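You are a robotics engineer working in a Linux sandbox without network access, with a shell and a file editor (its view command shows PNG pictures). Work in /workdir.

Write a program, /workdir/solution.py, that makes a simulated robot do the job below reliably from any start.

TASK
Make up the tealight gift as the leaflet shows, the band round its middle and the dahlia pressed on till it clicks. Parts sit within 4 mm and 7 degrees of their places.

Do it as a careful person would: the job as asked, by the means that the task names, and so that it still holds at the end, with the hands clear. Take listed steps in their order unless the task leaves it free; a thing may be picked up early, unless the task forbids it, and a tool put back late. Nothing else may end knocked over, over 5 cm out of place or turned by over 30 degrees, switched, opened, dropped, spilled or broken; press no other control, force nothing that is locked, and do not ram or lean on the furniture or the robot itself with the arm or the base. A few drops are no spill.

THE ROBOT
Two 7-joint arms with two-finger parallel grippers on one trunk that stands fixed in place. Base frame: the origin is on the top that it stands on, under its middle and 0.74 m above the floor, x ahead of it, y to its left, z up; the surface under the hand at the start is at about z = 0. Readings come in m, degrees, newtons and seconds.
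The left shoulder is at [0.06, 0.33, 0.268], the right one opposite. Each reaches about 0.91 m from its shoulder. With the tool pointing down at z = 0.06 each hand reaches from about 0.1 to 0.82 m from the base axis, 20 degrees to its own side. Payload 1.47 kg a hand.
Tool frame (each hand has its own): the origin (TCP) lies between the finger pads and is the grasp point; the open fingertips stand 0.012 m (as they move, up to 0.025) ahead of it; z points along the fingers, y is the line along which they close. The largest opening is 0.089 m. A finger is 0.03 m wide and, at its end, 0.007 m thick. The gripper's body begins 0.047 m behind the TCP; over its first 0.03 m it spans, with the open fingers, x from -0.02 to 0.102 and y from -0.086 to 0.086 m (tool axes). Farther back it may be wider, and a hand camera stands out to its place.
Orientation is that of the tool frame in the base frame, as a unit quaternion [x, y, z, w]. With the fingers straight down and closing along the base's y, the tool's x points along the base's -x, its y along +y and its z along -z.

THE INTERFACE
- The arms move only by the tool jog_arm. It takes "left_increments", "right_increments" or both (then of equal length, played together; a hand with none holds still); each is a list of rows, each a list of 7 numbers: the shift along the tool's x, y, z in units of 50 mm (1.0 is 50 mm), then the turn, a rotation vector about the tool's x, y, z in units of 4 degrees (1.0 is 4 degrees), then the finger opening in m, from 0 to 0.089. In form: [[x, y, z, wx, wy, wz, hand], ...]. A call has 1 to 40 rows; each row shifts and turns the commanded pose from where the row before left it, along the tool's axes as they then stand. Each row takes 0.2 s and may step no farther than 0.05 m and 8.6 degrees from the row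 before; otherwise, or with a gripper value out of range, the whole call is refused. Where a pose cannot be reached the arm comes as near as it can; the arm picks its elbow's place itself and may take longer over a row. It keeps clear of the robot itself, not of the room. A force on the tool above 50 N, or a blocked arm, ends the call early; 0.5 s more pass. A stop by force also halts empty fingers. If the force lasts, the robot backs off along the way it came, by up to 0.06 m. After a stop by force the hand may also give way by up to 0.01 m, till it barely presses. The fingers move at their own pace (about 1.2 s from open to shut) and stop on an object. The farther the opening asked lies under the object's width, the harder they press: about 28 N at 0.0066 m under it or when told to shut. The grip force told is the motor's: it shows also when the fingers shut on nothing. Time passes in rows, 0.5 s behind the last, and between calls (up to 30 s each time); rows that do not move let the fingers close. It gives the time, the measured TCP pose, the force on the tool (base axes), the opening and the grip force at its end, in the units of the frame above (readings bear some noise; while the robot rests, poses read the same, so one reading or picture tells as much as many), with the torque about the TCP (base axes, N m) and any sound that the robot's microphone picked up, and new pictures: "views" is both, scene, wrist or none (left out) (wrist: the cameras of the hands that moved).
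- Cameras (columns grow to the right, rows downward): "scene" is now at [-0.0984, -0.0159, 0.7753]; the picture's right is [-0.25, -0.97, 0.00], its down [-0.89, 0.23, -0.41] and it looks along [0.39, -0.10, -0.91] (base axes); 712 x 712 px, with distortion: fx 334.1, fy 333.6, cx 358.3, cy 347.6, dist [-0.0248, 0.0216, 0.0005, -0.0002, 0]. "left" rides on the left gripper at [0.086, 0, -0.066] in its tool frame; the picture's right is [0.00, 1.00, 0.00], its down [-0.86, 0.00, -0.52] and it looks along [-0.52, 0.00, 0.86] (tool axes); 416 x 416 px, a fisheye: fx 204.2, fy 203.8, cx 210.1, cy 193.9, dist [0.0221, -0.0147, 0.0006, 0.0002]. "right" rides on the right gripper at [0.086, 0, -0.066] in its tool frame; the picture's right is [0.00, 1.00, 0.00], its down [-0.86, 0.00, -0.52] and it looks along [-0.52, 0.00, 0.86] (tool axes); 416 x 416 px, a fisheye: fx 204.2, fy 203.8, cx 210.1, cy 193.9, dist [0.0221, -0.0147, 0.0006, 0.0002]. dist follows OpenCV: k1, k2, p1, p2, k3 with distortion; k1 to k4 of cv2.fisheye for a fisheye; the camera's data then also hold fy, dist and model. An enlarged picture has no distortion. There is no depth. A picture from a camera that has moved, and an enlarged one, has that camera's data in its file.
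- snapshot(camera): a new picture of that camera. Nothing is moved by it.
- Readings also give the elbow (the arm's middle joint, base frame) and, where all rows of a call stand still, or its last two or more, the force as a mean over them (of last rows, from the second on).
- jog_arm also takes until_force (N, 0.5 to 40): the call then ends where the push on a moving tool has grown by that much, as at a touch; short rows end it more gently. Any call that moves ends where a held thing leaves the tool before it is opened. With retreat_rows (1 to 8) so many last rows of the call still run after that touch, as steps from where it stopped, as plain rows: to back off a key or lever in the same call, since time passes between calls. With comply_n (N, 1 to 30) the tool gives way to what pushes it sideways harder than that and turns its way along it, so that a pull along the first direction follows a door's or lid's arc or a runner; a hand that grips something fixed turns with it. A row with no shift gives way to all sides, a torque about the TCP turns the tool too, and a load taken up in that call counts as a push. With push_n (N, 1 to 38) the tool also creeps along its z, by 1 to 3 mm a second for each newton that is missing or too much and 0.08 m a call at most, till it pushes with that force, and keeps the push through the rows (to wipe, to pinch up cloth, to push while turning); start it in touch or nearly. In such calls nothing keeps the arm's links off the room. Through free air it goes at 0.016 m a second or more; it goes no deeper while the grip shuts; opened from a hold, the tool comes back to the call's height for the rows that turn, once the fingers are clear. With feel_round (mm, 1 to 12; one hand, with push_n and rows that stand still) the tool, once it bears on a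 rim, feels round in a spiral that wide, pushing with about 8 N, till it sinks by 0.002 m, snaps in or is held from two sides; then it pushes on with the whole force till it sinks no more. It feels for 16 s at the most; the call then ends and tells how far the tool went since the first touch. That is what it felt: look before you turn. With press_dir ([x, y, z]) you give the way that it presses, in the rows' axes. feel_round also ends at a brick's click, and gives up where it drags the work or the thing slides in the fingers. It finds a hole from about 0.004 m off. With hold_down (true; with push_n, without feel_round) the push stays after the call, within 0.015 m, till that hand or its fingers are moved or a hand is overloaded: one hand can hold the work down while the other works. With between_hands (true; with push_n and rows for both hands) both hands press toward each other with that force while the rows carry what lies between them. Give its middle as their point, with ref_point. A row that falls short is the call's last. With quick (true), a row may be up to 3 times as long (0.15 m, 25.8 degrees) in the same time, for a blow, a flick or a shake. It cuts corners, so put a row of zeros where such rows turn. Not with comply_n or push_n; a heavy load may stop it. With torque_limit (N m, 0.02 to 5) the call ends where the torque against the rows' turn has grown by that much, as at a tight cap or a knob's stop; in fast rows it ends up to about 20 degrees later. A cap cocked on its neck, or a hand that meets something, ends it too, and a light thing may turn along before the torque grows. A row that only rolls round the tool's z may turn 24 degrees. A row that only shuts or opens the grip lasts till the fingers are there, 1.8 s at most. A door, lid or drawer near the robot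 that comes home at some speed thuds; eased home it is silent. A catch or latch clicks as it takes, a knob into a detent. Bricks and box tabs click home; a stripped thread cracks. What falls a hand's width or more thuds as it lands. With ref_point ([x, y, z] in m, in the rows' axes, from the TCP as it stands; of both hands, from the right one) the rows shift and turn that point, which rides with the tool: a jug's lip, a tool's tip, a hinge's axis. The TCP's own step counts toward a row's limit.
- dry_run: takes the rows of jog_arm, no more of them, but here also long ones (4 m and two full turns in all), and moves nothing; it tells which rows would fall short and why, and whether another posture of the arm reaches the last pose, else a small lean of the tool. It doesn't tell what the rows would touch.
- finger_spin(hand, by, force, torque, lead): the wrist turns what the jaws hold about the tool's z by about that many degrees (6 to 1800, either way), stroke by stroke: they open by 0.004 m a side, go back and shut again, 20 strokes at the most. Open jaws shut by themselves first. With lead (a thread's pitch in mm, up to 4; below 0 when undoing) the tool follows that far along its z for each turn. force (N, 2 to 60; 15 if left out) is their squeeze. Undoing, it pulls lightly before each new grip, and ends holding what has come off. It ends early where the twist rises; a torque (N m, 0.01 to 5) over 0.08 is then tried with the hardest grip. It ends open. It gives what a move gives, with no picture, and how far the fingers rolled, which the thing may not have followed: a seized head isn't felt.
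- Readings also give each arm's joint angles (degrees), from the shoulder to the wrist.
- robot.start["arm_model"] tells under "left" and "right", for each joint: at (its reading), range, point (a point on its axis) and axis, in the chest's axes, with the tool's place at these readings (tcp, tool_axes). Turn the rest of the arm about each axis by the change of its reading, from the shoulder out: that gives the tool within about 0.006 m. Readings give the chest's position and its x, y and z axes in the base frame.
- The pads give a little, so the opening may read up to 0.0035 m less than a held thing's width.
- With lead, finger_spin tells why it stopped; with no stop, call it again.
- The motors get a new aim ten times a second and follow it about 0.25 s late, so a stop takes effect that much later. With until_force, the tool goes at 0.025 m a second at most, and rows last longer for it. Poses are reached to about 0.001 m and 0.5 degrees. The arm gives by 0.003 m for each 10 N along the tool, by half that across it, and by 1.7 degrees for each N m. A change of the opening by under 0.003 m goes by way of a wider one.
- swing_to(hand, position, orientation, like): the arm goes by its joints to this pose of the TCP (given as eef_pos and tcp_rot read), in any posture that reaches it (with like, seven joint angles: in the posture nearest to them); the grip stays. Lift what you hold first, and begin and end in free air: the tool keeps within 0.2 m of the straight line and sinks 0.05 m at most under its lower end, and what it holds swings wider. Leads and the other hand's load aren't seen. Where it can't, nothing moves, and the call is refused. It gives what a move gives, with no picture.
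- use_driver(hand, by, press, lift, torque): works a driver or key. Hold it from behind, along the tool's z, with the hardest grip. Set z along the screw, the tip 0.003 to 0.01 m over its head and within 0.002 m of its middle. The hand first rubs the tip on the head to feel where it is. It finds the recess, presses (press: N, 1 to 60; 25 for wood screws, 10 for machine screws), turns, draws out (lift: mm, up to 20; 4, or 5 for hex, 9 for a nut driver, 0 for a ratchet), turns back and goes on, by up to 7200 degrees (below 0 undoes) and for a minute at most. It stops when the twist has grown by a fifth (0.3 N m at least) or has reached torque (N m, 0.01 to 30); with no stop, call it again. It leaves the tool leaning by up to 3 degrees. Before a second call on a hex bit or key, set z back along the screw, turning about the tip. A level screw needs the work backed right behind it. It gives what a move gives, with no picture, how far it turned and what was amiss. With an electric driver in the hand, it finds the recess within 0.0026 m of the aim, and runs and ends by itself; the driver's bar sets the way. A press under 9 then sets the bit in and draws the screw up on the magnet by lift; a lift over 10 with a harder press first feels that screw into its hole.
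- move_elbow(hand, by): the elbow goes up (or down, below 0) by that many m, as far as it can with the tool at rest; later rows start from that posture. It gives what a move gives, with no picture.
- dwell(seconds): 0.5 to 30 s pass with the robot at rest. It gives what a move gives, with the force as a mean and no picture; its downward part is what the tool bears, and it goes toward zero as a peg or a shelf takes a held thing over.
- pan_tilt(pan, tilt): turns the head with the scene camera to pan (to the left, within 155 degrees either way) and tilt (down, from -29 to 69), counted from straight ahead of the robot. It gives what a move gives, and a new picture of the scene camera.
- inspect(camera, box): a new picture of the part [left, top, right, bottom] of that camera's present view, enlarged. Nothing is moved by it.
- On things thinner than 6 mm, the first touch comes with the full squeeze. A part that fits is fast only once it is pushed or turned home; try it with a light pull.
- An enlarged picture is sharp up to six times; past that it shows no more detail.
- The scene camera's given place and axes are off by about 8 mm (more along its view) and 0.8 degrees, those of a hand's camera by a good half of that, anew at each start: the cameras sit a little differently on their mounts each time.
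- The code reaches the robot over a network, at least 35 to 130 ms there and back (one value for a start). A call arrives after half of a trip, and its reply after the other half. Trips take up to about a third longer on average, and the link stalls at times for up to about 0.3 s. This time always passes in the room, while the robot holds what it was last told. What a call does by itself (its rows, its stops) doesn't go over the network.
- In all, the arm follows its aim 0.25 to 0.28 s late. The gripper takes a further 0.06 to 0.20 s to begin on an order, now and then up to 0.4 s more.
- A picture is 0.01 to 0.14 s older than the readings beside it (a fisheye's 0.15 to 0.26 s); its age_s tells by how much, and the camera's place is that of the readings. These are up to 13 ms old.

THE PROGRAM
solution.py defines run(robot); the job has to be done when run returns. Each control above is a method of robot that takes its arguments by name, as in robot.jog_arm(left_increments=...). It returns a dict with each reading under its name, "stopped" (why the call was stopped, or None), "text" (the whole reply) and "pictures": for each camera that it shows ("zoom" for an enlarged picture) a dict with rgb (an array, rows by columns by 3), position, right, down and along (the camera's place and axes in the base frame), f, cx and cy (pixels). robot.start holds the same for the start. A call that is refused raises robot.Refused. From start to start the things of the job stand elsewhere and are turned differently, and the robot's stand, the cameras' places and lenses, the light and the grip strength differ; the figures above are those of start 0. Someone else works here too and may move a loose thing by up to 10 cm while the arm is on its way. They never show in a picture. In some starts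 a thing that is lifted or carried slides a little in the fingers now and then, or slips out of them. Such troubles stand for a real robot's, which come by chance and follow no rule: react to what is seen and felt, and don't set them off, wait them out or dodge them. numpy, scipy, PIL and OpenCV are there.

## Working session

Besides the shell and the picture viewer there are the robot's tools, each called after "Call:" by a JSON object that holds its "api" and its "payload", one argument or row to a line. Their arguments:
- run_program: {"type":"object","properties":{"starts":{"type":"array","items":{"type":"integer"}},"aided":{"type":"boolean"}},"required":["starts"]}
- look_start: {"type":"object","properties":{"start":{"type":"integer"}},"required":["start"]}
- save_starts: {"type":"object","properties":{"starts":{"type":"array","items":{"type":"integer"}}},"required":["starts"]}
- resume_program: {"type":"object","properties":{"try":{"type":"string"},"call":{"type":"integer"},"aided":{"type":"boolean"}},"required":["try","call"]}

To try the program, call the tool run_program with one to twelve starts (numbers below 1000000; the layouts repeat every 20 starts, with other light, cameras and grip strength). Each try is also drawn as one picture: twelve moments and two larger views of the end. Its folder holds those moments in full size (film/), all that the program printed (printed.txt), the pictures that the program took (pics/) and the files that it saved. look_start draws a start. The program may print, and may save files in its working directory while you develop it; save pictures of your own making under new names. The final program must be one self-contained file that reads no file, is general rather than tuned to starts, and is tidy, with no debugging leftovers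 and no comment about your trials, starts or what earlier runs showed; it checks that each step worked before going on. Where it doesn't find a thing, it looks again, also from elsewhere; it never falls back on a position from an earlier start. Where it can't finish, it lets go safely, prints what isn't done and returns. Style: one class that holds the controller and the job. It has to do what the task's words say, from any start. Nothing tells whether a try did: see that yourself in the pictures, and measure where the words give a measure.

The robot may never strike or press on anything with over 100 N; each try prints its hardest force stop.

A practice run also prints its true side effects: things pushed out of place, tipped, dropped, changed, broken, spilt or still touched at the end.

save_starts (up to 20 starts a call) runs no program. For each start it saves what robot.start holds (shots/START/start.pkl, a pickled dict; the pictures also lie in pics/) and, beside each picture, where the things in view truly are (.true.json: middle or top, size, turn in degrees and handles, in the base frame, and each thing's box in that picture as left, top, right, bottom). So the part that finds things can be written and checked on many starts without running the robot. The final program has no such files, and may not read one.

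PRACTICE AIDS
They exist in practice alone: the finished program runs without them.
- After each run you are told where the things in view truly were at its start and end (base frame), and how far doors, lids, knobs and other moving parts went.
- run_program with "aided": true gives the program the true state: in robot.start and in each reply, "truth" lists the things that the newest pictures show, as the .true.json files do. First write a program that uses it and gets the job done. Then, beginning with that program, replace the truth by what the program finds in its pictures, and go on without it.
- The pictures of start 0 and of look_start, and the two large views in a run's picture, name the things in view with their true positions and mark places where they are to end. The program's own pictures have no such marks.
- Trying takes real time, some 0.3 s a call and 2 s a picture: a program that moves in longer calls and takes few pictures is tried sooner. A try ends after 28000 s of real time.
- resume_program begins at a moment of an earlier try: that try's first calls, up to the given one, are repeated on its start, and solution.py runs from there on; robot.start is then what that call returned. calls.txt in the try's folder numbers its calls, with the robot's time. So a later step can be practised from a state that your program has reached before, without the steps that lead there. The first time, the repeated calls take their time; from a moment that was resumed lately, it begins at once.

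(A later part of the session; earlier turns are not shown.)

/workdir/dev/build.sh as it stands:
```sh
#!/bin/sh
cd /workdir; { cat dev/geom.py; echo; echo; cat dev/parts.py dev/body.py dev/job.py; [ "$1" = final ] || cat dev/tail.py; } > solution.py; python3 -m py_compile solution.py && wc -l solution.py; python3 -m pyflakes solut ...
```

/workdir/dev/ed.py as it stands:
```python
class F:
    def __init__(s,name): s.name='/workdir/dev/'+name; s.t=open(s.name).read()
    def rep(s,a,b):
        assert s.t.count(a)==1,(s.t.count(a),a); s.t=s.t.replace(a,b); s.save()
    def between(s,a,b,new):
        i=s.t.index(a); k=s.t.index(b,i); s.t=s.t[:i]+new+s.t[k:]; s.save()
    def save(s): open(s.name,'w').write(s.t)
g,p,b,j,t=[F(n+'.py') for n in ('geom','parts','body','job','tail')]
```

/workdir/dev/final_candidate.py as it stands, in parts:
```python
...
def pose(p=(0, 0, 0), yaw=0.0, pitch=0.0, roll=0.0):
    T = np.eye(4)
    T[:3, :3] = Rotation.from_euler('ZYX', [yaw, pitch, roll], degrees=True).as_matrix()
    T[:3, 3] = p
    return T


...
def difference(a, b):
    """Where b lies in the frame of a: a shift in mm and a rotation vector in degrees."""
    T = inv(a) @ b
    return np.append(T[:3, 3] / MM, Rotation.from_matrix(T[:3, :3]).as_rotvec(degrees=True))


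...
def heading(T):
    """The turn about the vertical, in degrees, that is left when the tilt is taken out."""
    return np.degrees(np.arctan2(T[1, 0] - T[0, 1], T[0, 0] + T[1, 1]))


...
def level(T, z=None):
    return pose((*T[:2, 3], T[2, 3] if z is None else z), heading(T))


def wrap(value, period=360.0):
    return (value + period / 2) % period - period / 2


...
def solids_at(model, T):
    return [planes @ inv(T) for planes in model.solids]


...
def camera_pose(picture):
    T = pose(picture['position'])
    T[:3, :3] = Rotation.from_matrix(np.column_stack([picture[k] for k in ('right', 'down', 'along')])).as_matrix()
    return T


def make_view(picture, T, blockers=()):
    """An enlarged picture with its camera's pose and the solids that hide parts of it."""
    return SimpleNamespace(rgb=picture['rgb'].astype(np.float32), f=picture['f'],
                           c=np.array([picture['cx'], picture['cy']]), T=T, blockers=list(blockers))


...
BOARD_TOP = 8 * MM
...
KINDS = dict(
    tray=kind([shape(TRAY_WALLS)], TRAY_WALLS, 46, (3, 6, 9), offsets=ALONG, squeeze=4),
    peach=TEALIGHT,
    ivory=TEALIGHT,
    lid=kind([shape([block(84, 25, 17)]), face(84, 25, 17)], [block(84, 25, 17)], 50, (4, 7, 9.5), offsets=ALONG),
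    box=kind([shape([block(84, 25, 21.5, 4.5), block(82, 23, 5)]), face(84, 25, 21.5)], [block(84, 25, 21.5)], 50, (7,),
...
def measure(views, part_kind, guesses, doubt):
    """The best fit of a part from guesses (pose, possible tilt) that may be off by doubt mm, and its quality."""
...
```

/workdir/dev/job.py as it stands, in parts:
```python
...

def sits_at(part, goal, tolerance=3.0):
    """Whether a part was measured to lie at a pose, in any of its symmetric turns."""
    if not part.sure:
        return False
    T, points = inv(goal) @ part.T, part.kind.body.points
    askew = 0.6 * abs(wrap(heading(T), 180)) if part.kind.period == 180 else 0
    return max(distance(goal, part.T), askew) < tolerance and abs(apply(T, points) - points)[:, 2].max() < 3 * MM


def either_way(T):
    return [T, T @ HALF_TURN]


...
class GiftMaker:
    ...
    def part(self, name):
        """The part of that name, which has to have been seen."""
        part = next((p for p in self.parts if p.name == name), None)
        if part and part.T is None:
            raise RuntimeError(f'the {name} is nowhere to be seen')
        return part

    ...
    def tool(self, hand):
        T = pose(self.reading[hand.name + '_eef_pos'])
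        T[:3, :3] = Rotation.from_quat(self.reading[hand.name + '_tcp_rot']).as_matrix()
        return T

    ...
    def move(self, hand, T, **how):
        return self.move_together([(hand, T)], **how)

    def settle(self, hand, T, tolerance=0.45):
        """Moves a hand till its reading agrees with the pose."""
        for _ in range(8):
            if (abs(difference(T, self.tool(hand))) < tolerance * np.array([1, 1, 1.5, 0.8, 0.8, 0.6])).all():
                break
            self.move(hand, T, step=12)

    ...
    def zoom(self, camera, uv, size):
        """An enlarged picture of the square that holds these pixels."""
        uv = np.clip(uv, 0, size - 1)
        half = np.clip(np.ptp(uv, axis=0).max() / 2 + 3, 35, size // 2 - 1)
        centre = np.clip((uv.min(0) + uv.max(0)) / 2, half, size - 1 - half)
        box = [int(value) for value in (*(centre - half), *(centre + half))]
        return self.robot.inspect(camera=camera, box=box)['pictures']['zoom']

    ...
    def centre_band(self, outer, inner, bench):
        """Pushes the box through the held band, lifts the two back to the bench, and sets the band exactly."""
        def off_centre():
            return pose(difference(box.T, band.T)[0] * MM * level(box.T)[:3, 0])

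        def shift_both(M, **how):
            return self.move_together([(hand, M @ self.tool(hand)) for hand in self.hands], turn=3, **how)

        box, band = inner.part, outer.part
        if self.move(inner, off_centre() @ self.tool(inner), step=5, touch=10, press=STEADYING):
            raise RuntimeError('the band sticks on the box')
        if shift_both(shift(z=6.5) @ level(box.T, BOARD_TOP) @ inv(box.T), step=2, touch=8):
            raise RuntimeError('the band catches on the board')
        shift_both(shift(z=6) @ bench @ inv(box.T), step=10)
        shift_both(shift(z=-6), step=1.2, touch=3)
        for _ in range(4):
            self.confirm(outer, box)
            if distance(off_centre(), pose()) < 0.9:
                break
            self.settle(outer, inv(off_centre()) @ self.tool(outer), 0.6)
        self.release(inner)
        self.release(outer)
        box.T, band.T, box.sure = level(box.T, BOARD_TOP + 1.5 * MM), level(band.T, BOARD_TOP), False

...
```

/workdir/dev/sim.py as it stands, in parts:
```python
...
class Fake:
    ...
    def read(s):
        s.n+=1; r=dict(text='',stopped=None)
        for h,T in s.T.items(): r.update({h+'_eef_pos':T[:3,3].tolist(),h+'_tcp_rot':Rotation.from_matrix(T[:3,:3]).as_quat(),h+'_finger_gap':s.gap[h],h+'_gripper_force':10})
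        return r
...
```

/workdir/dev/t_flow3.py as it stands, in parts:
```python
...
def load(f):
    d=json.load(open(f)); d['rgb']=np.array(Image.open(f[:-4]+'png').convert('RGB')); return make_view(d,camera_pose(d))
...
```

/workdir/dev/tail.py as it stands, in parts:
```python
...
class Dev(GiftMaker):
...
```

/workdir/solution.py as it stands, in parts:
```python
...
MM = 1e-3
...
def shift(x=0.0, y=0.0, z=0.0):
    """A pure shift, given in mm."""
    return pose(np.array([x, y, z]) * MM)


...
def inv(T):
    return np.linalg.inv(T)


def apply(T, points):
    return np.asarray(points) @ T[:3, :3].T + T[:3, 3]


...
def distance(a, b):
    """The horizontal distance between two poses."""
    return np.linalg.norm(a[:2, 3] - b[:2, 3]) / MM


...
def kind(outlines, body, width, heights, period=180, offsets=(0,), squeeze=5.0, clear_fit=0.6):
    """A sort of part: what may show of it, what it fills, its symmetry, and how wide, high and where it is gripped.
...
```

Call:
{"api": "run_program", "payload": {
  "starts": [1001,1002,1003,1004,1005,1006,1007,1008,1009,1010]
}}

```text
start 1001: the program ran to its end; ended at 465 s after 380 calls; force stops 0; side effects: none; picture: runs/047_start1001/film.png
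truly, at the start (base frame, m): slim card tray middle [0.21, -0.175, 0.018], turned 102.0 degrees; peach tealight middle [0.313, -0.233, 0.017], turned -46.0 degrees; ivory tealight middle [0.415, 0.143, 0.017], turned -4.0 degrees; ivory tealight middle [0.362, 0.226, 0.017], turned 55.0 degrees; peach tealight middle [0.419, 0.078, 0.017], turned -97.0 degrees; slim flowered lid middle [0.431, -0.046, 0.016], turned -44.0 degrees; ribbon band middle [0.311, -0.164, 0.023], turned 121.0 degrees; paper dahlia middle [0.392, -0.293, 0.016], turned -180.0 degrees; black project board middle [0.346, -0.133, 0.004], turned -91.0 degrees; leaflet middle [0.633, -0.121, 0.133], turned -91.0 degrees
truly, at the end (base frame, m): slim card tray middle [0.299, 0.002, 0.02], turned 89.0 degrees; peach tealight middle [0.299, -0.057, 0.02], turned -48.0 degrees; ivory tealight middle [0.299, 0.022, 0.02], turned -5.0 degrees; ivory tealight middle [0.299, -0.018, 0.02], turned 55.0 degrees; peach tealight middle [0.301, 0.062, 0.02], turned -100.0 degrees; slim flowered lid middle [0.3, 0.001, 0.023], turned -91.0 degrees; ribbon band middle [0.3, 0.002, 0.023], turned 89.0 degrees; paper dahlia middle [0.3, 0.002, 0.042], turned 179.0 degrees
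The gift is made up.

start 1002: the program ran to its end; ended at 526 s after 386 calls; force stops 0; side effects: none; picture: runs/047_start1002/film.png
truly, at the start (base frame, m): slim card tray middle [0.193, -0.016, 0.018], turned -59.0 degrees; peach tealight middle [0.454, 0.141, 0.017], turned 72.0 degrees; ivory tealight middle [0.458, 0.065, 0.017], turned 171.0 degrees; ivory tealight middle [0.399, -0.154, 0.017], turned 165.0 degrees; peach tealight middle [0.244, 0.169, 0.017], turned -100.0 degrees; slim flowered lid middle [0.42, -0.332, 0.016], turned -46.0 degrees; ribbon band middle [0.303, -0.225, 0.023], turned -147.0 degrees; paper dahlia middle [0.224, -0.272, 0.016], turned 132.0 degrees; black project board middle [0.355, -0.086, 0.004], turned -90.0 degrees; leaflet middle [0.634, -0.1, 0.133], turned -90.0 degrees
truly, at the end (base frame, m): slim card tray middle [0.329, -0.004, 0.02], turned -90.0 degrees; peach tealight middle [0.329, -0.065, 0.02], turned 72.0 degrees; ivory tealight middle [0.33, -0.025, 0.02], turned 171.0 degrees; ivory tealight middle [0.329, 0.016, 0.02], turned 168.0 degrees; peach tealight middle [0.328, 0.056, 0.02], turned -100.0 degrees; slim flowered lid middle [0.329, -0.004, 0.023], turned 91.0 degrees; ribbon band middle [0.328, -0.004, 0.023], turned -90.0 degrees; paper dahlia middle [0.328, -0.004, 0.042], turned 120.0 degrees
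Trouble with the ivory tealights: the fingers met something beside the ivory.
The gift is made up.

start 1003: the program ran to its end; ended at 573 s after 450 calls; force stops 0; side effects: none; picture: runs/047_start1003/film.png
truly, at the start (base frame, m): slim card tray middle [0.19, -0.157, 0.018], turned 6.0 degrees; peach tealight middle [0.435, -0.138, 0.017], turned -99.0 degrees; ivory tealight middle [0.277, 0.253, 0.017], turned -29.0 degrees; ivory tealight middle [0.32, -0.196, 0.017], turned 94.0 degrees; peach tealight middle [0.202, 0.031, 0.017], turned -78.0 degrees; slim flowered lid middle [0.412, -0.01, 0.016], turned 95.0 degrees; ribbon band middle [0.325, -0.112, 0.023], turned -163.0 degrees; paper dahlia middle [0.27, -0.331, 0.016], turned -127.0 degrees; leaflet middle [0.585, -0.087, 0.133], turned -91.0 degrees; black project board middle [0.304, -0.064, 0.004], turned -89.0 degrees
truly, at the end (base frame, m): slim card tray middle [0.299, 0.041, 0.02], turned -90.0 degrees; peach tealight middle [0.299, 0.101, 0.02], turned -99.0 degrees; ivory tealight middle [0.299, 0.062, 0.02], turned -29.0 degrees; ivory tealight middle [0.298, 0.021, 0.02], turned 101.0 degrees; peach tealight middle [0.3, -0.018, 0.02], turned -78.0 degrees; slim flowered lid middle [0.299, 0.042, 0.023], turned 90.0 degrees; ribbon band middle [0.298, 0.042, 0.023], turned -89.0 degrees; paper dahlia middle [0.298, 0.042, 0.042], turned -120.0 degrees
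Trouble with the tray: the tray is not where it was.
Trouble with the peach tealights: the fingers met something beside the peach.
Trouble with the dahlia: the dahlia slipped out of the fingers.
The gift is made up.

start 1004: the program ran to its end; ended at 551 s after 433 calls; force stops 0; side effects: none; picture: runs/047_start1004/film.png
truly, at the start (base frame, m): slim card tray middle [0.301, -0.118, 0.018], turned -61.0 degrees; peach tealight middle [0.259, 0.256, 0.017], turned 45.0 degrees; ivory tealight middle [0.196, -0.008, 0.015], turned 38.0 degrees; ivory tealight middle [0.214, 0.122, 0.017], turned 17.0 degrees; peach tealight middle [0.385, 0.19, 0.017], turned 145.0 degrees; slim flowered lid middle [0.351, 0.049, 0.016], turned 36.0 degrees; ribbon band middle [0.492, -0.221, 0.023], turned 45.0 degrees; paper dahlia middle [0.19, -0.201, 0.011], turned 122.0 degrees; black project board middle [0.361, -0.1, 0.004], turned -90.0 degrees; leaflet middle [0.634, -0.1, 0.133], turned -90.0 degrees
truly, at the end (base frame, m): slim card tray middle [0.371, -0.122, 0.02], turned -90.0 degrees; peach tealight middle [0.371, -0.063, 0.02], turned 45.0 degrees; ivory tealight middle [0.372, -0.142, 0.02], turned 34.0 degrees; ivory tealight middle [0.372, -0.102, 0.02], turned 17.0 degrees; peach tealight middle [0.372, -0.181, 0.02], turned 145.0 degrees; slim flowered lid middle [0.371, -0.122, 0.023], turned 90.0 degrees; ribbon band middle [0.371, -0.123, 0.023], turned 90.0 degrees; paper dahlia middle [0.371, -0.123, 0.042], turned 120.0 degrees
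The gift is made up.

start 1005: the program ran to its end; ended at 1007 s after 739 calls; force stops 0; side effects: none; picture: runs/047_start1005/film.png
truly, at the start (base frame, m): slim card tray middle [0.192, 0.189, 0.018], turned -93.0 degrees; peach tealight middle [0.197, 0.006, 0.017], turned 107.0 degrees; ivory tealight middle [0.309, 0.35, 0.017], turned 14.0 degrees; ivory tealight middle [0.322, -0.078, 0.017], turned 65.0 degrees; peach tealight middle [0.307, 0.192, 0.017], turned -8.0 degrees; slim flowered lid middle [0.429, 0.114, 0.016], turned 128.0 degrees; ribbon band middle [0.468, -0.057, 0.023], turned -85.0 degrees; paper dahlia middle [0.221, -0.204, 0.016], turned 21.0 degrees; black project board middle [0.346, 0.064, 0.004], turned -89.0 degrees; leaflet middle [0.632, 0.059, 0.133], turned -90.0 degrees
truly, at the end (base frame, m): slim card tray middle [0.3, 0.04, 0.02], turned -89.0 degrees; peach tealight middle [0.303, -0.02, 0.02], turned 108.0 degrees; ivory tealight middle [0.3, 0.061, 0.02], turned 14.0 degrees; ivory tealight middle [0.3, 0.021, 0.02], turned 66.0 degrees; peach tealight middle [0.299, 0.1, 0.02], turned -7.0 degrees; slim flowered lid middle [0.3, 0.039, 0.023], turned 91.0 degrees; ribbon band middle [0.3, 0.039, 0.023], turned -91.0 degrees; paper dahlia middle [0.3, 0.039, 0.042], turned 29.0 degrees
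The gift is made up.

start 1006: the program ran to its end; ended at 447 s after 365 calls; force stops 0; side effects: none; picture: runs/047_start1006/film.png
truly, at the start (base frame, m): slim card tray middle [0.461, -0.197, 0.018], turned -67.0 degrees; peach tealight middle [0.25, 0.095, 0.017], turned -134.0 degrees; ivory tealight middle [0.205, 0.208, 0.017], turned 20.0 degrees; ivory tealight middle [0.418, 0.241, 0.017], turned 125.0 degrees; peach tealight middle [0.271, 0.18, 0.017], turned -56.0 degrees; slim flowered lid middle [0.4, 0.028, 0.016], turned -79.0 degrees; ribbon band middle [0.244, 0.0, 0.023], turned 138.0 degrees; paper dahlia middle [0.325, -0.258, 0.016], turned 123.0 degrees; black project board middle [0.353, 0.011, 0.004], turned -89.0 degrees; leaflet middle [0.634, 0.0, 0.133], turned -90.0 degrees
truly, at the end (base frame, m): slim card tray middle [0.314, -0.12, 0.02], turned -90.0 degrees; peach tealight middle [0.314, -0.179, 0.02], turned -134.0 degrees; ivory tealight middle [0.314, -0.14, 0.02], turned 19.0 degrees; ivory tealight middle [0.314, -0.099, 0.02], turned 124.0 degrees; peach tealight middle [0.313, -0.06, 0.02], turned -72.0 degrees; slim flowered lid middle [0.314, -0.12, 0.023], turned -90.0 degrees; ribbon band middle [0.314, -0.121, 0.023], turned 91.0 degrees; paper dahlia middle [0.314, -0.121, 0.042], turned 120.0 degrees
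The gift is made up.

start 1007: the program ran to its end; ended at 470 s after 374 calls; force stops 0; side effects: none; picture: runs/047_start1007/film.png
truly, at the start (base frame, m): slim card tray middle [0.462, -0.113, 0.018], turned 86.0 degrees; peach tealight middle [0.22, -0.044, 0.017], turned -120.0 degrees; ivory tealight middle [0.202, 0.215, 0.017], turned -11.0 degrees; ivory tealight middle [0.428, 0.241, 0.017], turned -103.0 degrees; peach tealight middle [0.284, 0.069, 0.017], turned 161.0 degrees; slim flowered lid middle [0.438, 0.075, 0.016], turned 70.0 degrees; ribbon band middle [0.375, -0.289, 0.023], turned 22.0 degrees; paper dahlia middle [0.35, -0.139, 0.016], turned -84.0 degrees; black project board middle [0.342, -0.067, 0.004], turned -93.0 degrees; leaflet middle [0.634, -0.1, 0.133], turned -90.0 degrees
truly, at the end (base frame, m): slim card tray middle [0.314, 0.005, 0.02], turned 88.0 degrees; peach tealight middle [0.313, -0.055, 0.02], turned -124.0 degrees; ivory tealight middle [0.314, 0.025, 0.02], turned -13.0 degrees; ivory tealight middle [0.313, -0.015, 0.02], turned -105.0 degrees; peach tealight middle [0.317, 0.065, 0.02], turned 159.0 degrees; slim flowered lid middle [0.314, 0.005, 0.023], turned 88.0 degrees; ribbon band middle [0.314, 0.005, 0.023], turned 87.0 degrees; paper dahlia middle [0.314, 0.005, 0.042], turned -93.0 degrees
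The gift is made up.

start 1008: the program ran to its end; ended at 577 s after 445 calls; force stops 0; side effects: none; picture: runs/047_start1008/film.png
truly, at the start (base frame, m): slim card tray middle [0.406, -0.077, 0.018], turned 95.0 degrees; peach tealight middle [0.218, 0.142, 0.017], turned 82.0 degrees; ivory tealight middle [0.206, 0.338, 0.017], turned 6.0 degrees; ivory tealight middle [0.198, 0.051, 0.016], turned 94.0 degrees; peach tealight middle [0.195, 0.268, 0.015], turned -156.0 degrees; slim flowered lid middle [0.431, 0.279, 0.016], turned 89.0 degrees; ribbon band middle [0.446, -0.222, 0.023], turned 102.0 degrees; paper dahlia middle [0.266, -0.085, 0.016], turned -110.0 degrees; leaflet middle [0.634, 0.05, 0.133], turned -90.0 degrees; black project board middle [0.361, 0.05, 0.004], turned -90.0 degrees
truly, at the end (base frame, m): slim card tray middle [0.37, 0.001, 0.02], turned 90.0 degrees; peach tealight middle [0.371, -0.06, 0.02], turned 82.0 degrees; ivory tealight middle [0.37, 0.022, 0.02], turned 6.0 degrees; ivory tealight middle [0.371, -0.019, 0.02], turned 94.0 degrees; peach tealight middle [0.37, 0.062, 0.02], turned -166.0 degrees; slim flowered lid middle [0.37, 0.001, 0.023], turned 90.0 degrees; ribbon band middle [0.371, 0.0, 0.023], turned 90.0 degrees; paper dahlia middle [0.371, 0.0, 0.042], turned -119.0 degrees
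Trouble with the ivory tealights: the fingers missed the ivory.
The gift is made up.

start 1009: the program ran to its end; ended at 448 s after 337 calls; force stops 0; side effects: none; picture: runs/047_start1009/film.png
truly, at the start (base frame, m): slim card tray middle [0.426, 0.052, 0.018], turned 13.0 degrees; peach tealight middle [0.367, 0.171, 0.017], turned -58.0 degrees; ivory tealight middle [0.439, 0.133, 0.017], turned 56.0 degrees; ivory tealight middle [0.44, 0.241, 0.017], turned 25.0 degrees; peach tealight middle [0.419, -0.047, 0.017], turned -28.0 degrees; slim flowered lid middle [0.191, -0.139, 0.016], turned -117.0 degrees; ribbon band middle [0.461, -0.131, 0.023], turned 178.0 degrees; paper dahlia middle [0.303, -0.188, 0.016], turned 102.0 degrees; black project board middle [0.359, -0.031, 0.004], turned -90.0 degrees; leaflet middle [0.634, 0.0, 0.133], turned -90.0 degrees
truly, at the end (base frame, m): slim card tray middle [0.329, -0.001, 0.02], turned 88.0 degrees; peach tealight middle [0.331, 0.059, 0.02], turned -61.0 degrees; ivory tealight middle [0.328, -0.021, 0.02], turned 54.0 degrees; ivory tealight middle [0.33, 0.018, 0.02], turned 22.0 degrees; peach tealight middle [0.327, -0.061, 0.02], turned -30.0 degrees; slim flowered lid middle [0.329, -0.001, 0.023], turned -92.0 degrees; ribbon band middle [0.33, 0.0, 0.023], turned 89.0 degrees; paper dahlia middle [0.33, 0.0, 0.042], turned 89.0 degrees
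The gift is made up.

start 1010: the program ran to its end; ended at 529 s after 388 calls; force stops 0; side effects: none; picture: runs/047_start1010/film.png
truly, at the start (base frame, m): slim card tray middle [0.449, 0.066, 0.018], turned -91.0 degrees; peach tealight middle [0.293, 0.244, 0.017], turned -79.0 degrees; ivory tealight middle [0.142, 0.161, 0.014], turned -171.0 degrees; ivory tealight middle [0.205, 0.055, 0.017], turned -1.0 degrees; peach tealight middle [0.379, 0.102, 0.017], turned -32.0 degrees; slim flowered lid middle [0.219, -0.189, 0.016], turned -176.0 degrees; ribbon band middle [0.434, -0.168, 0.023], turned -71.0 degrees; paper dahlia middle [0.228, -0.331, 0.016], turned 125.0 degrees; leaflet middle [0.584, -0.05, 0.133], turned -90.0 degrees; black project board middle [0.311, -0.05, 0.004], turned -90.0 degrees
truly, at the end (base frame, m): slim card tray middle [0.315, -0.039, 0.02], turned -90.0 degrees; peach tealight middle [0.314, -0.099, 0.02], turned -79.0 degrees; ivory tealight middle [0.314, -0.058, 0.02], turned 172.0 degrees; ivory tealight middle [0.314, -0.019, 0.02], turned -2.0 degrees; peach tealight middle [0.315, 0.021, 0.02], turned -32.0 degrees; slim flowered lid middle [0.314, -0.039, 0.023], turned -90.0 degrees; ribbon band middle [0.315, -0.039, 0.023], turned -90.0 degrees; paper dahlia middle [0.315, -0.039, 0.042], turned 120.0 degrees
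Trouble with the dahlia: the dahlia is not where it was.
The gift is made up.
```

View /workdir/runs/047_start1005/film.png

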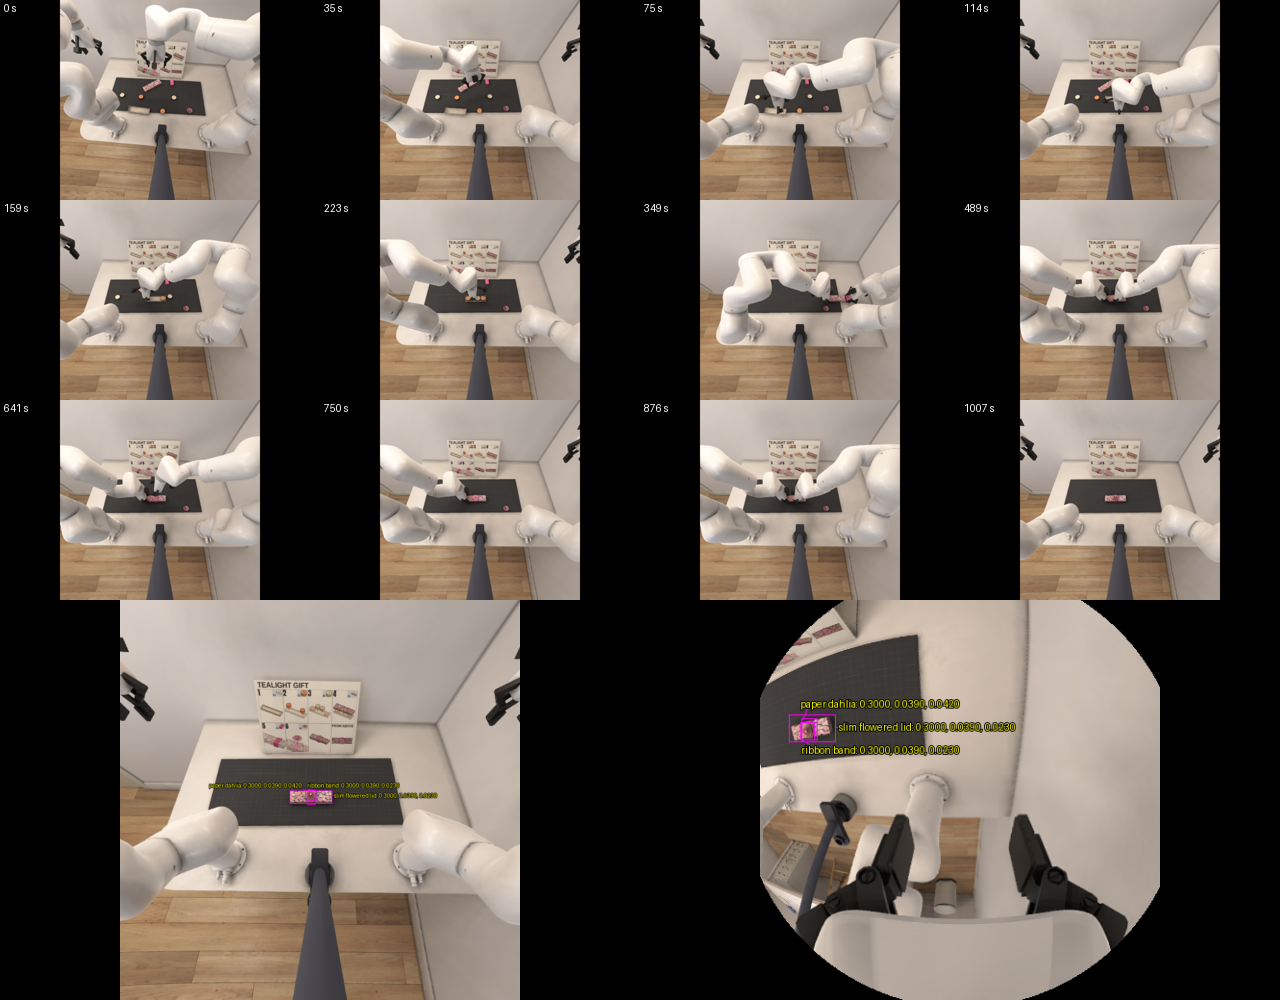

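```bash
cd /workdir/runs/047_start1005; ls; sed -n 200,204p calls.txt | cut -c1-260; python3 - <<'EOF'
import glob,json
o=[]
for f in sorted(glob.glob('pics/*zoom.json')):
    d=json.load(open(f)); o.append(f"{f[5:8]}:{d['position'][0]*1e3:.0f},{d['position'][1]*1e3:.0f}")
print(' '.join(o[18:]))
EOF
```

```text
calls.txt
film
film.png
pics
printed.txt
solution.py
200 244.9 s jog_arm
201 245.8 s jog_arm
202 246.6 s jog_arm
203 248.6 s jog_arm
204 249.8 s jog_arm
064:192,206 069:198,275 070:198,275 087:301,55 090:300,127 094:202,21 097:200,89 101:197,93 110:236,28 111:236,28 126:300,62 130:309,208 133:306,277 134:306,277 143:364,150 144:364,150 155:299,184 160:324,-63 163:324,8 166:322,7 174:364,74 175:364,74 187:299,105 193:310,332 196:310,262 197:310,262 206:366,10 207:366,10 217:302,-25 223:437,102 226:480,48 227:480,48 237:367,-12 238:367,-12 253:302,22 256:304,-46 263:474,-84 266:479,-153 267:479,-153 284:390,-332 288:307,-334 294:297,213 304:312,-496 305:312,-496 329:305,-62 333:305,-65 336:305,-66 348:303,-28 351:304,-98 356:290,210 365:307,-69 366:307,-69 375:296,-64 387:302,-26 390:302,-96 396:295,214 403:298,-64 404:298,-64 416:297,-63 427:302,-25 430:302,-96 436:295,214 444:296,-65 445:296,-65 457:296,-64 468:302,-25 471:305,-95 477:295,215 485:295,-64 486:295,-64 495:295,-64 507:301,-25 510:302,-95 515:295,215 523:295,-66 524:295,-66 534:296,-66 545:300,-26 549:301,-96 554:295,214 561:296,-67 562:296,-67 573:297,-63 577:297,-64 588:302,-26 591:302,-98 596:294,214 606:299,-68 607:299,-68 620:297,-64 631:301,-26 635:302,-94 640:294,214 649:298,-65 650:298,-65 660:296,-64 672:302,-26 675:304,-96 680:296,214 688:298,-67 689:298,-67 700:296,-64 704:296,-64 715:301,-25 718:302,-96 723:297,214 735:299,-66 736:299,-66 745:298,-66 756:301,-27 759:302,-98 764:209,-206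 768:139,-208 774:301,-237 781:330,-38 782:330,-38 792:382,16
```

```bash
cd /workdir; cat > dev/t_ask2.py <<'EOF'
exec(open('/workdir/dev/lib.py').read())
def load(n):
    f=f'/workdir/runs/047_start1005/pics/{n}_zoom.json'; d=json.load(open(f)); d['rgb']=np.array(Image.open(f[:-4]+'png').convert('RGB')); return make_view(d,camera_pose(d))
for n in (336,351,375,390,416,430,457,471,510,549,591,635,675,718,745,759):
    v=load(n); G=[(pose((0.3+dx,0.04+dy,0.0095),91),0) for dx in(-0.006,0.006) for dy in (-0.006,0.006)]
    B,q=measure([v],KINDS['box'],G,8); v.blockers=solids_at(KINDS['box'].body,B)
    A,r=measure([v],KINDS['band'],[(level(B,BOARD_TOP),0)],5)
    print(n,'box',(B[:2,3]*1e3).round(1),round(heading(B),1),round(q,2),'band rel',difference(B,A)[[0,1,5]].round(1),round(r,2))
EOF
python3 dev/t_ask2.py; cat dev/t_centre.py | cut -c1-200
```

```text
336 box [300.7  40.7] 91.8 0.45 band rel [-7.  -3.9 -0.4] 0.54
351 box [299.9  34.1] 94.1 0.46 band rel [ 6.7 -4.6 -3.7] 0.5
375 box [301.5  44. ] 91.4 0.5 band rel [-8.5 -0.8 -2.3] 0.51
390 box [300.   37.8] 91.0 0.46 band rel [ 6.8 -0.3 -3.5] 0.51
416 box [301.6  43.2] 91.4 0.5 band rel [-8.7  3.6 -1.9] 0.51
430 box [299.6  37.2] 90.9 0.47 band rel [ 6.9 -0.3 -3.7] 0.51
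457 box [301.4  43.5] 91.1 0.51 band rel [-8.5 -0.7 -1.6] 0.47
471 box [299.4  37.4] 90.7 0.47 band rel [ 7.3  4.7 -3.7] 0.47
510 box [298.9  38.2] 90.7 0.46 band rel [ 5.3 -0.3 -3.6] 0.52
549 box [299.8  36.9] 90.7 0.46 band rel [ 5.6 -0.3 -3.6] 0.51
591 box [300.5  36.6] 90.8 0.45 band rel [ 6.5 -0.2 -3.2] 0.51
635 box [299.4  37.3] 90.9 0.46 band rel [ 7.1 -0.3 -3.2] 0.51
675 box [299.8  37.4] 90.9 0.47 band rel [ 6.4 -0.2 -3. ] 0.51
718 box [300.   37.5] 90.7 0.46 band rel [ 5.3 -0.1 -2.7] 0.51
745 box [301.8  42.1] 91.1 0.52 band rel [-8.9  4.  -1.4] 0.56
759 box [299.7  36.7] 90.8 0.46 band rel [ 6.8 -0.  -2.5] 0.51
exec(open('/workdir/dev/lib.py').read())
for f in sorted(glob.glob(f'/workdir/runs/{sys.argv[1]}_*/log.pkl')):
    L=[l for l in pickle.load(open(f,'rb')) if l['tag'] in('look','pose')]
    for a,b in zip(L,L[1:]):
        if a['tag']=='pose' and a['model']=='box' and b['model']=='band' and a['n']==b['n']:
            print(f.split('/')[3],'band-box',((b['T']-a['T'])[:2,3]*1e3).round(1),'box',(a['T'][:3,3]*1e3).round(1),round(a['q'],2),round(b['q'],2))
```

```bash
cd /workdir; python3 - <<'EOF'
exec(open('/workdir/dev/lib.py').read())
for f in sorted(glob.glob('/workdir/runs/04[56]_*/log.pkl')):
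    L=[l for l in pickle.load(open(f,'rb')) if l['tag'] in('look','pose')]
    for k,(a,b) in enumerate(zip(L,L[1:])):
        if a['tag']=='pose' and a['model']=='box' and b['model']=='band' and a['n']==b['n']:
            pre=[l for l in L[:k] if l['model']=='box' and l['tag']=='look'][-1]
            w=lambda T:round(wrap(heading(T)-90,180),1)
            print(f.split('/')[3][-3:],'held: aimed',w(pre['T0']),'seen',w(pre['T']),'| after box',w(a['T']),'band',w(b['T']), '  <<<'*bool(abs(w(a['T'])-w(b['T']))>1.4))
EOF
```

```text
174 held: aimed -0.3 seen -0.3 | after box -0.1 band -0.0 
175 held: aimed -0.1 seen -0.1 | after box 0.2 band 0.1 
176 held: aimed 0.8 seen 0.7 | after box 0.5 band 0.5 
177 held: aimed -0.3 seen -0.3 | after box -0.4 band -0.2 
178 held: aimed -0.4 seen -0.5 | after box -0.4 band 0.1 
179 held: aimed -0.0 seen -0.0 | after box -0.1 band -0.1 
180 held: aimed 0.1 seen 0.0 | after box 0.0 band -0.1 
181 held: aimed -0.9 seen -0.9 | after box -1.3 band -0.8 
182 held: aimed -0.0 seen -0.1 | after box -2.0 band 0.3   <<<
183 held: aimed 0.8 seen 0.6 | after box 0.5 band 0.5 
185 held: aimed 1.3 seen 1.3 | after box 1.4 band 1.3 
186 held: aimed 0.3 seen 0.3 | after box 0.8 band 0.8 
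187 held: aimed -3.2 seen -3.1 | after box -3.0 band -2.9 
192 held: aimed 1.1 seen 1.0 | after box -1.0 band 1.4   <<<
194 held: aimed -0.5 seen -0.4 | after box -0.3 band 0.0 
195 held: aimed -1.1 seen -0.8 | after box -1.2 band 0.4   <<<
196 held: aimed 0.7 seen 0.7 | after box 0.8 band 0.9 
197 held: aimed 0.1 seen 0.0 | after box 0.1 band -0.5 
198 held: aimed -0.1 seen -0.7 | after box -2.8 band -0.5   <<<
199 held: aimed 0.4 seen 0.4 | after box 0.4 band 0.4 
200 held: aimed 0.1 seen 0.2 | after box 0.4 band 0.2 
202 held: aimed 0.4 seen 0.4 | after box 1.7 band 0.2   <<<
204 held: aimed -0.2 seen -0.1 | after box -1.3 band -0.1 
209 held: aimed -0.6 seen -0.6 | after box -0.8 band -0.3 
```

```bash
cd /workdir; cat > /tmp/e.py <<'EOF'
exec(open('/workdir/dev/ed.py').read())
j.between("def sits_at(", "def either_way(", '''def askew(a, b):
    """The turn about the vertical that lines an oblong part at pose a up with pose b."""
    return wrap(heading(b) - heading(a), 180)


def sits_at(part, goal, tolerance=3.0):
    """Whether a part was measured to lie at a pose, in any of its symmetric turns."""
    if not part.sure or (part.kind.period == 180 and abs(askew(part.T, goal)) > 2.5 + tolerance):
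        return False
    points = part.kind.body.points
    rise = (apply(inv(goal) @ part.T, points) - points)[:, 2]
    return distance(goal, part.T) < tolerance and abs(rise).max() < 3 * MM


''')
j.rep("""            if distance(off_centre(), pose()) < 0.9:
                break
            self.settle(outer, inv(off_centre()) @ self.tool(outer), 0.6)
""", """            turn = askew(band.T, box.T)
            if distance(off_centre(), pose()) < 0.9 and abs(turn) < 1.2:
                break
            self.settle(outer, inv(off_centre()) @ band.T @ pose(yaw=turn) @ inv(outer.grip), 0.6)
""")
EOF
python3 /tmp/e.py; dev/build.sh; awk 'length>120' dev/job.py | wc -l; timeout 400 python3 dev/sim.py 0 19 -q; cat > dev/x_twist.py <<'EOF'


_release = Dev.release
def release(self, hand, *a):
    # test only: leave the band askew once, so that the redo has to square it
    if hand.part and hand.part.name == 'band' and self.inside == 'centre_band' and not getattr(self, 'twisted', 0):
        self.twisted = 1; T = hand.part.T
        self.move(hand, T @ pose(yaw=3.3) @ shift(x=3) @ inv(hand.grip), step=1, turn=0.7)
    return _release(self, hand, *a)
Dev.release = release
EOF
cat dev/x_twist.py >> solution.py; python3 -m py_compile solution.py
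```

```text
1637 solution.py
0
```

Call:
{"api": "run_program", "payload": {
  "starts": [1005,198]
}}

```text
start 1005: the program ran to its end; ended at 470 s after 372 calls; force stops 0; side effects: none; picture: runs/048_start1005/film.png
truly, at the start (base frame, m): slim card tray middle [0.192, 0.189, 0.018], turned -93.0 degrees; peach tealight middle [0.197, 0.006, 0.017], turned 107.0 degrees; ivory tealight middle [0.309, 0.35, 0.017], turned 14.0 degrees; ivory tealight middle [0.322, -0.078, 0.017], turned 65.0 degrees; peach tealight middle [0.307, 0.192, 0.017], turned -8.0 degrees; slim flowered lid middle [0.429, 0.114, 0.016], turned 128.0 degrees; ribbon band middle [0.468, -0.057, 0.023], turned -85.0 degrees; paper dahlia middle [0.221, -0.204, 0.016], turned 21.0 degrees; black project board middle [0.346, 0.064, 0.004], turned -89.0 degrees; leaflet middle [0.632, 0.059, 0.133], turned -90.0 degrees
truly, at the end (base frame, m): slim card tray middle [0.299, 0.044, 0.02], turned -85.0 degrees; peach tealight middle [0.305, -0.015, 0.02], turned 111.0 degrees; ivory tealight middle [0.298, 0.065, 0.02], turned 18.0 degrees; ivory tealight middle [0.301, 0.024, 0.02], turned 70.0 degrees; peach tealight middle [0.295, 0.103, 0.02], turned 8.0 degrees; slim flowered lid middle [0.299, 0.045, 0.023], turned 95.0 degrees; ribbon band middle [0.3, 0.044, 0.023], turned -86.0 degrees; paper dahlia middle [0.3, 0.044, 0.042], turned 35.0 degrees
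Trouble with the peach tealights: the fingers missed the peach.
The gift is made up.

start 198: the program ran to its end; ended at 501 s after 391 calls; force stops 0; side effects: none; picture: runs/048_start198/film.png
truly, at the start (base frame, m): slim card tray middle [0.193, -0.28, 0.018], turned 101.0 degrees; peach tealight middle [0.193, 0.091, 0.017], turned -40.0 degrees; ivory tealight middle [0.237, 0.249, 0.017], turned -37.0 degrees; ivory tealight middle [0.433, 0.098, 0.017], turned -150.0 degrees; peach tealight middle [0.441, 0.193, 0.017], turned -12.0 degrees; slim flowered lid middle [0.219, -0.059, 0.016], turned -87.0 degrees; ribbon band middle [0.272, -0.297, 0.023], turned -153.0 degrees; paper dahlia middle [0.399, -0.058, 0.016], turned 104.0 degrees; leaflet middle [0.634, -0.1, 0.133], turned -90.0 degrees; black project board middle [0.347, -0.05, 0.004], turned -90.0 degrees
truly, at the end (base frame, m): slim card tray middle [0.316, -0.002, 0.02], turned 91.0 degrees; peach tealight middle [0.315, 0.058, 0.02], turned -33.0 degrees; ivory tealight middle [0.317, -0.023, 0.02], turned -36.0 degrees; ivory tealight middle [0.315, 0.018, 0.02], turned -147.0 degrees; peach tealight middle [0.318, -0.062, 0.02], turned -11.0 degrees; slim flowered lid middle [0.315, -0.002, 0.023], turned -89.0 degrees; ribbon band middle [0.316, -0.001, 0.023], turned -87.0 degrees; paper dahlia middle [0.316, -0.001, 0.042], turned 93.0 degrees
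Trouble with the peach tealights: the peach slipped out of the fingers.
The gift is made up.
```

```bash
cd /workdir; dev/build.sh; cat > dev/x_twist.py <<'EOF'


_release = Dev.release
def release(self, hand, *a):
    if hand.part and hand.part.name == 'box' and self.inside == 'centre_band' and not getattr(self, 'twisted', 0):
        self.twisted = 1; o = [h for h in self.hands if h is not hand][0]; T = o.part.T
        self.move(o, T @ shift(x=4) @ pose(yaw=3.0) @ inv(o.grip), step=1, turn=0.7)
    return _release(self, hand, *a)
Dev.release = release
EOF
cat dev/x_twist.py >> solution.py; python3 -m py_compile solution.py
```

```text
1637 solution.py
```

Call:
{"api": "run_program", "payload": {
  "starts": [1005,198]
}}

```text
start 1005: the program ran to its end; ended at 524 s after 398 calls; force stops 0; side effects: none; picture: runs/049_start1005/film.png
truly, at the start (base frame, m): slim card tray middle [0.192, 0.189, 0.018], turned -93.0 degrees; peach tealight middle [0.197, 0.006, 0.017], turned 107.0 degrees; ivory tealight middle [0.309, 0.35, 0.017], turned 14.0 degrees; ivory tealight middle [0.322, -0.078, 0.017], turned 65.0 degrees; peach tealight middle [0.307, 0.192, 0.017], turned -8.0 degrees; slim flowered lid middle [0.429, 0.114, 0.016], turned 128.0 degrees; ribbon band middle [0.468, -0.057, 0.023], turned -85.0 degrees; paper dahlia middle [0.221, -0.204, 0.016], turned 21.0 degrees; black project board middle [0.346, 0.064, 0.004], turned -89.0 degrees; leaflet middle [0.632, 0.059, 0.133], turned -90.0 degrees
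truly, at the end (base frame, m): slim card tray middle [0.298, 0.041, 0.02], turned -89.0 degrees; peach tealight middle [0.299, -0.019, 0.02], turned 107.0 degrees; ivory tealight middle [0.298, 0.061, 0.02], turned 15.0 degrees; ivory tealight middle [0.297, 0.022, 0.02], turned 66.0 degrees; peach tealight middle [0.296, 0.101, 0.02], turned -9.0 degrees; slim flowered lid middle [0.298, 0.041, 0.023], turned 91.0 degrees; ribbon band middle [0.297, 0.041, 0.023], turned -89.0 degrees; paper dahlia middle [0.297, 0.041, 0.042], turned 31.0 degrees
The gift is made up.

start 198: the program ran to its end; ended at 560 s after 441 calls; force stops 0; side effects: none; picture: runs/049_start198/film.png
truly, at the start (base frame, m): slim card tray middle [0.193, -0.28, 0.018], turned 101.0 degrees; peach tealight middle [0.193, 0.091, 0.017], turned -40.0 degrees; ivory tealight middle [0.237, 0.249, 0.017], turned -37.0 degrees; ivory tealight middle [0.433, 0.098, 0.017], turned -150.0 degrees; peach tealight middle [0.441, 0.193, 0.017], turned -12.0 degrees; slim flowered lid middle [0.219, -0.059, 0.016], turned -87.0 degrees; ribbon band middle [0.272, -0.297, 0.023], turned -153.0 degrees; paper dahlia middle [0.399, -0.058, 0.016], turned 104.0 degrees; leaflet middle [0.634, -0.1, 0.133], turned -90.0 degrees; black project board middle [0.347, -0.05, 0.004], turned -90.0 degrees
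truly, at the end (base frame, m): slim card tray middle [0.315, -0.001, 0.02], turned 89.0 degrees; peach tealight middle [0.315, 0.059, 0.02], turned -41.0 degrees; ivory tealight middle [0.314, -0.022, 0.02], turned -37.0 degrees; ivory tealight middle [0.315, 0.018, 0.02], turned -151.0 degrees; peach tealight middle [0.314, -0.061, 0.02], turned -13.0 degrees; slim flowered lid middle [0.314, 0.0, 0.023], turned -91.0 degrees; ribbon band middle [0.314, 0.0, 0.023], turned -91.0 degrees; paper dahlia middle [0.314, 0.0, 0.042], turned 89.0 degrees
Trouble with the band: the band slipped out of the fingers.
The gift is made up.
```

```bash
cd /workdir; dev/build.sh final; for r in runs/049_*; do grep -E "pose box|look band|look box|STEP the dahlia" $r/log.txt | tail -13 | cut -c1-110; echo; done
```

```text
1557 solution.py
[294 374s]   look box [-0.2  0.2  0. ] 0.93
[314 409s]   look box [-0.3 -0.2 -0.1] 0.75
[329 431s]   pose box 2 [301.5  42.1   9.5] y-88.0 t0.0 0.89 moved 1.2
[329 431s]   look band [-0.3 -0.3  0.3] 0.97
[334 440s]   look box [ 0.  -0.1 -0. ] 0.91
[341 452s]   look band [-0.  -0.2 -0. ] 1.0
[342 452s]   look box [0.1 0.2 0.1] 0.77
[353 465s]   look box [-0.1  0.1 -0.1] 0.73
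[356 468s]   look box [-0.3 -0.1 -0. ] 0.73
[370 489s]   pose box 2 [298.6  40.6   9.5] y-88.9 t0.0 0.86 moved 0.8
[370 489s]   look band [0.1 0.2 0.1] 0.98
[370 489s] STEP the dahlia
[387 510s]   look band [-0.3 -0.2 -0. ] 1.0

[333 413s]   look box [-0.9 -0.3 -0.2] 0.93
[352 445s]   look box [1.  0.  0.1] 0.67
[367 466s]   pose box 2 [312.6  -1.4   9.5] y89.8 t0.0 0.86 moved 1.3
[367 466s]   look band [ 0.2  0.2 -0.1] 0.99
[372 475s]   look box [ 0.  0. -0.] 0.9
[380 487s]   look band [ 0.   0.7 -0. ] 0.99
[381 487s]   look box [-0.2 -0.4 -0.3] 0.78
[391 500s]   look box [-0.5  0.4  0.1] 0.7
[394 502s]   look box [ 0.2  0.2 -0. ] 0.74
[408 522s]   pose box 2 [314.1  -0.3   9.5] y89.4 t0.0 0.87 moved 0.3
[408 522s]   look band [-0.3  0.2  0.3] 0.99
[408 522s] STEP the dahlia
[429 546s]   look band [-0.5  0.1 -0.1] 1.0
```

```bash
cd /workdir; cp solution.py dev/final_candidate.py; md5sum solution.py; grep -c "development only\|twisted" solution.py; tail -3 solution.py
```

```text
26876643499484582471545a3804b428  solution.py
0

def run(robot):
    GiftMaker(robot).make_gift()
```

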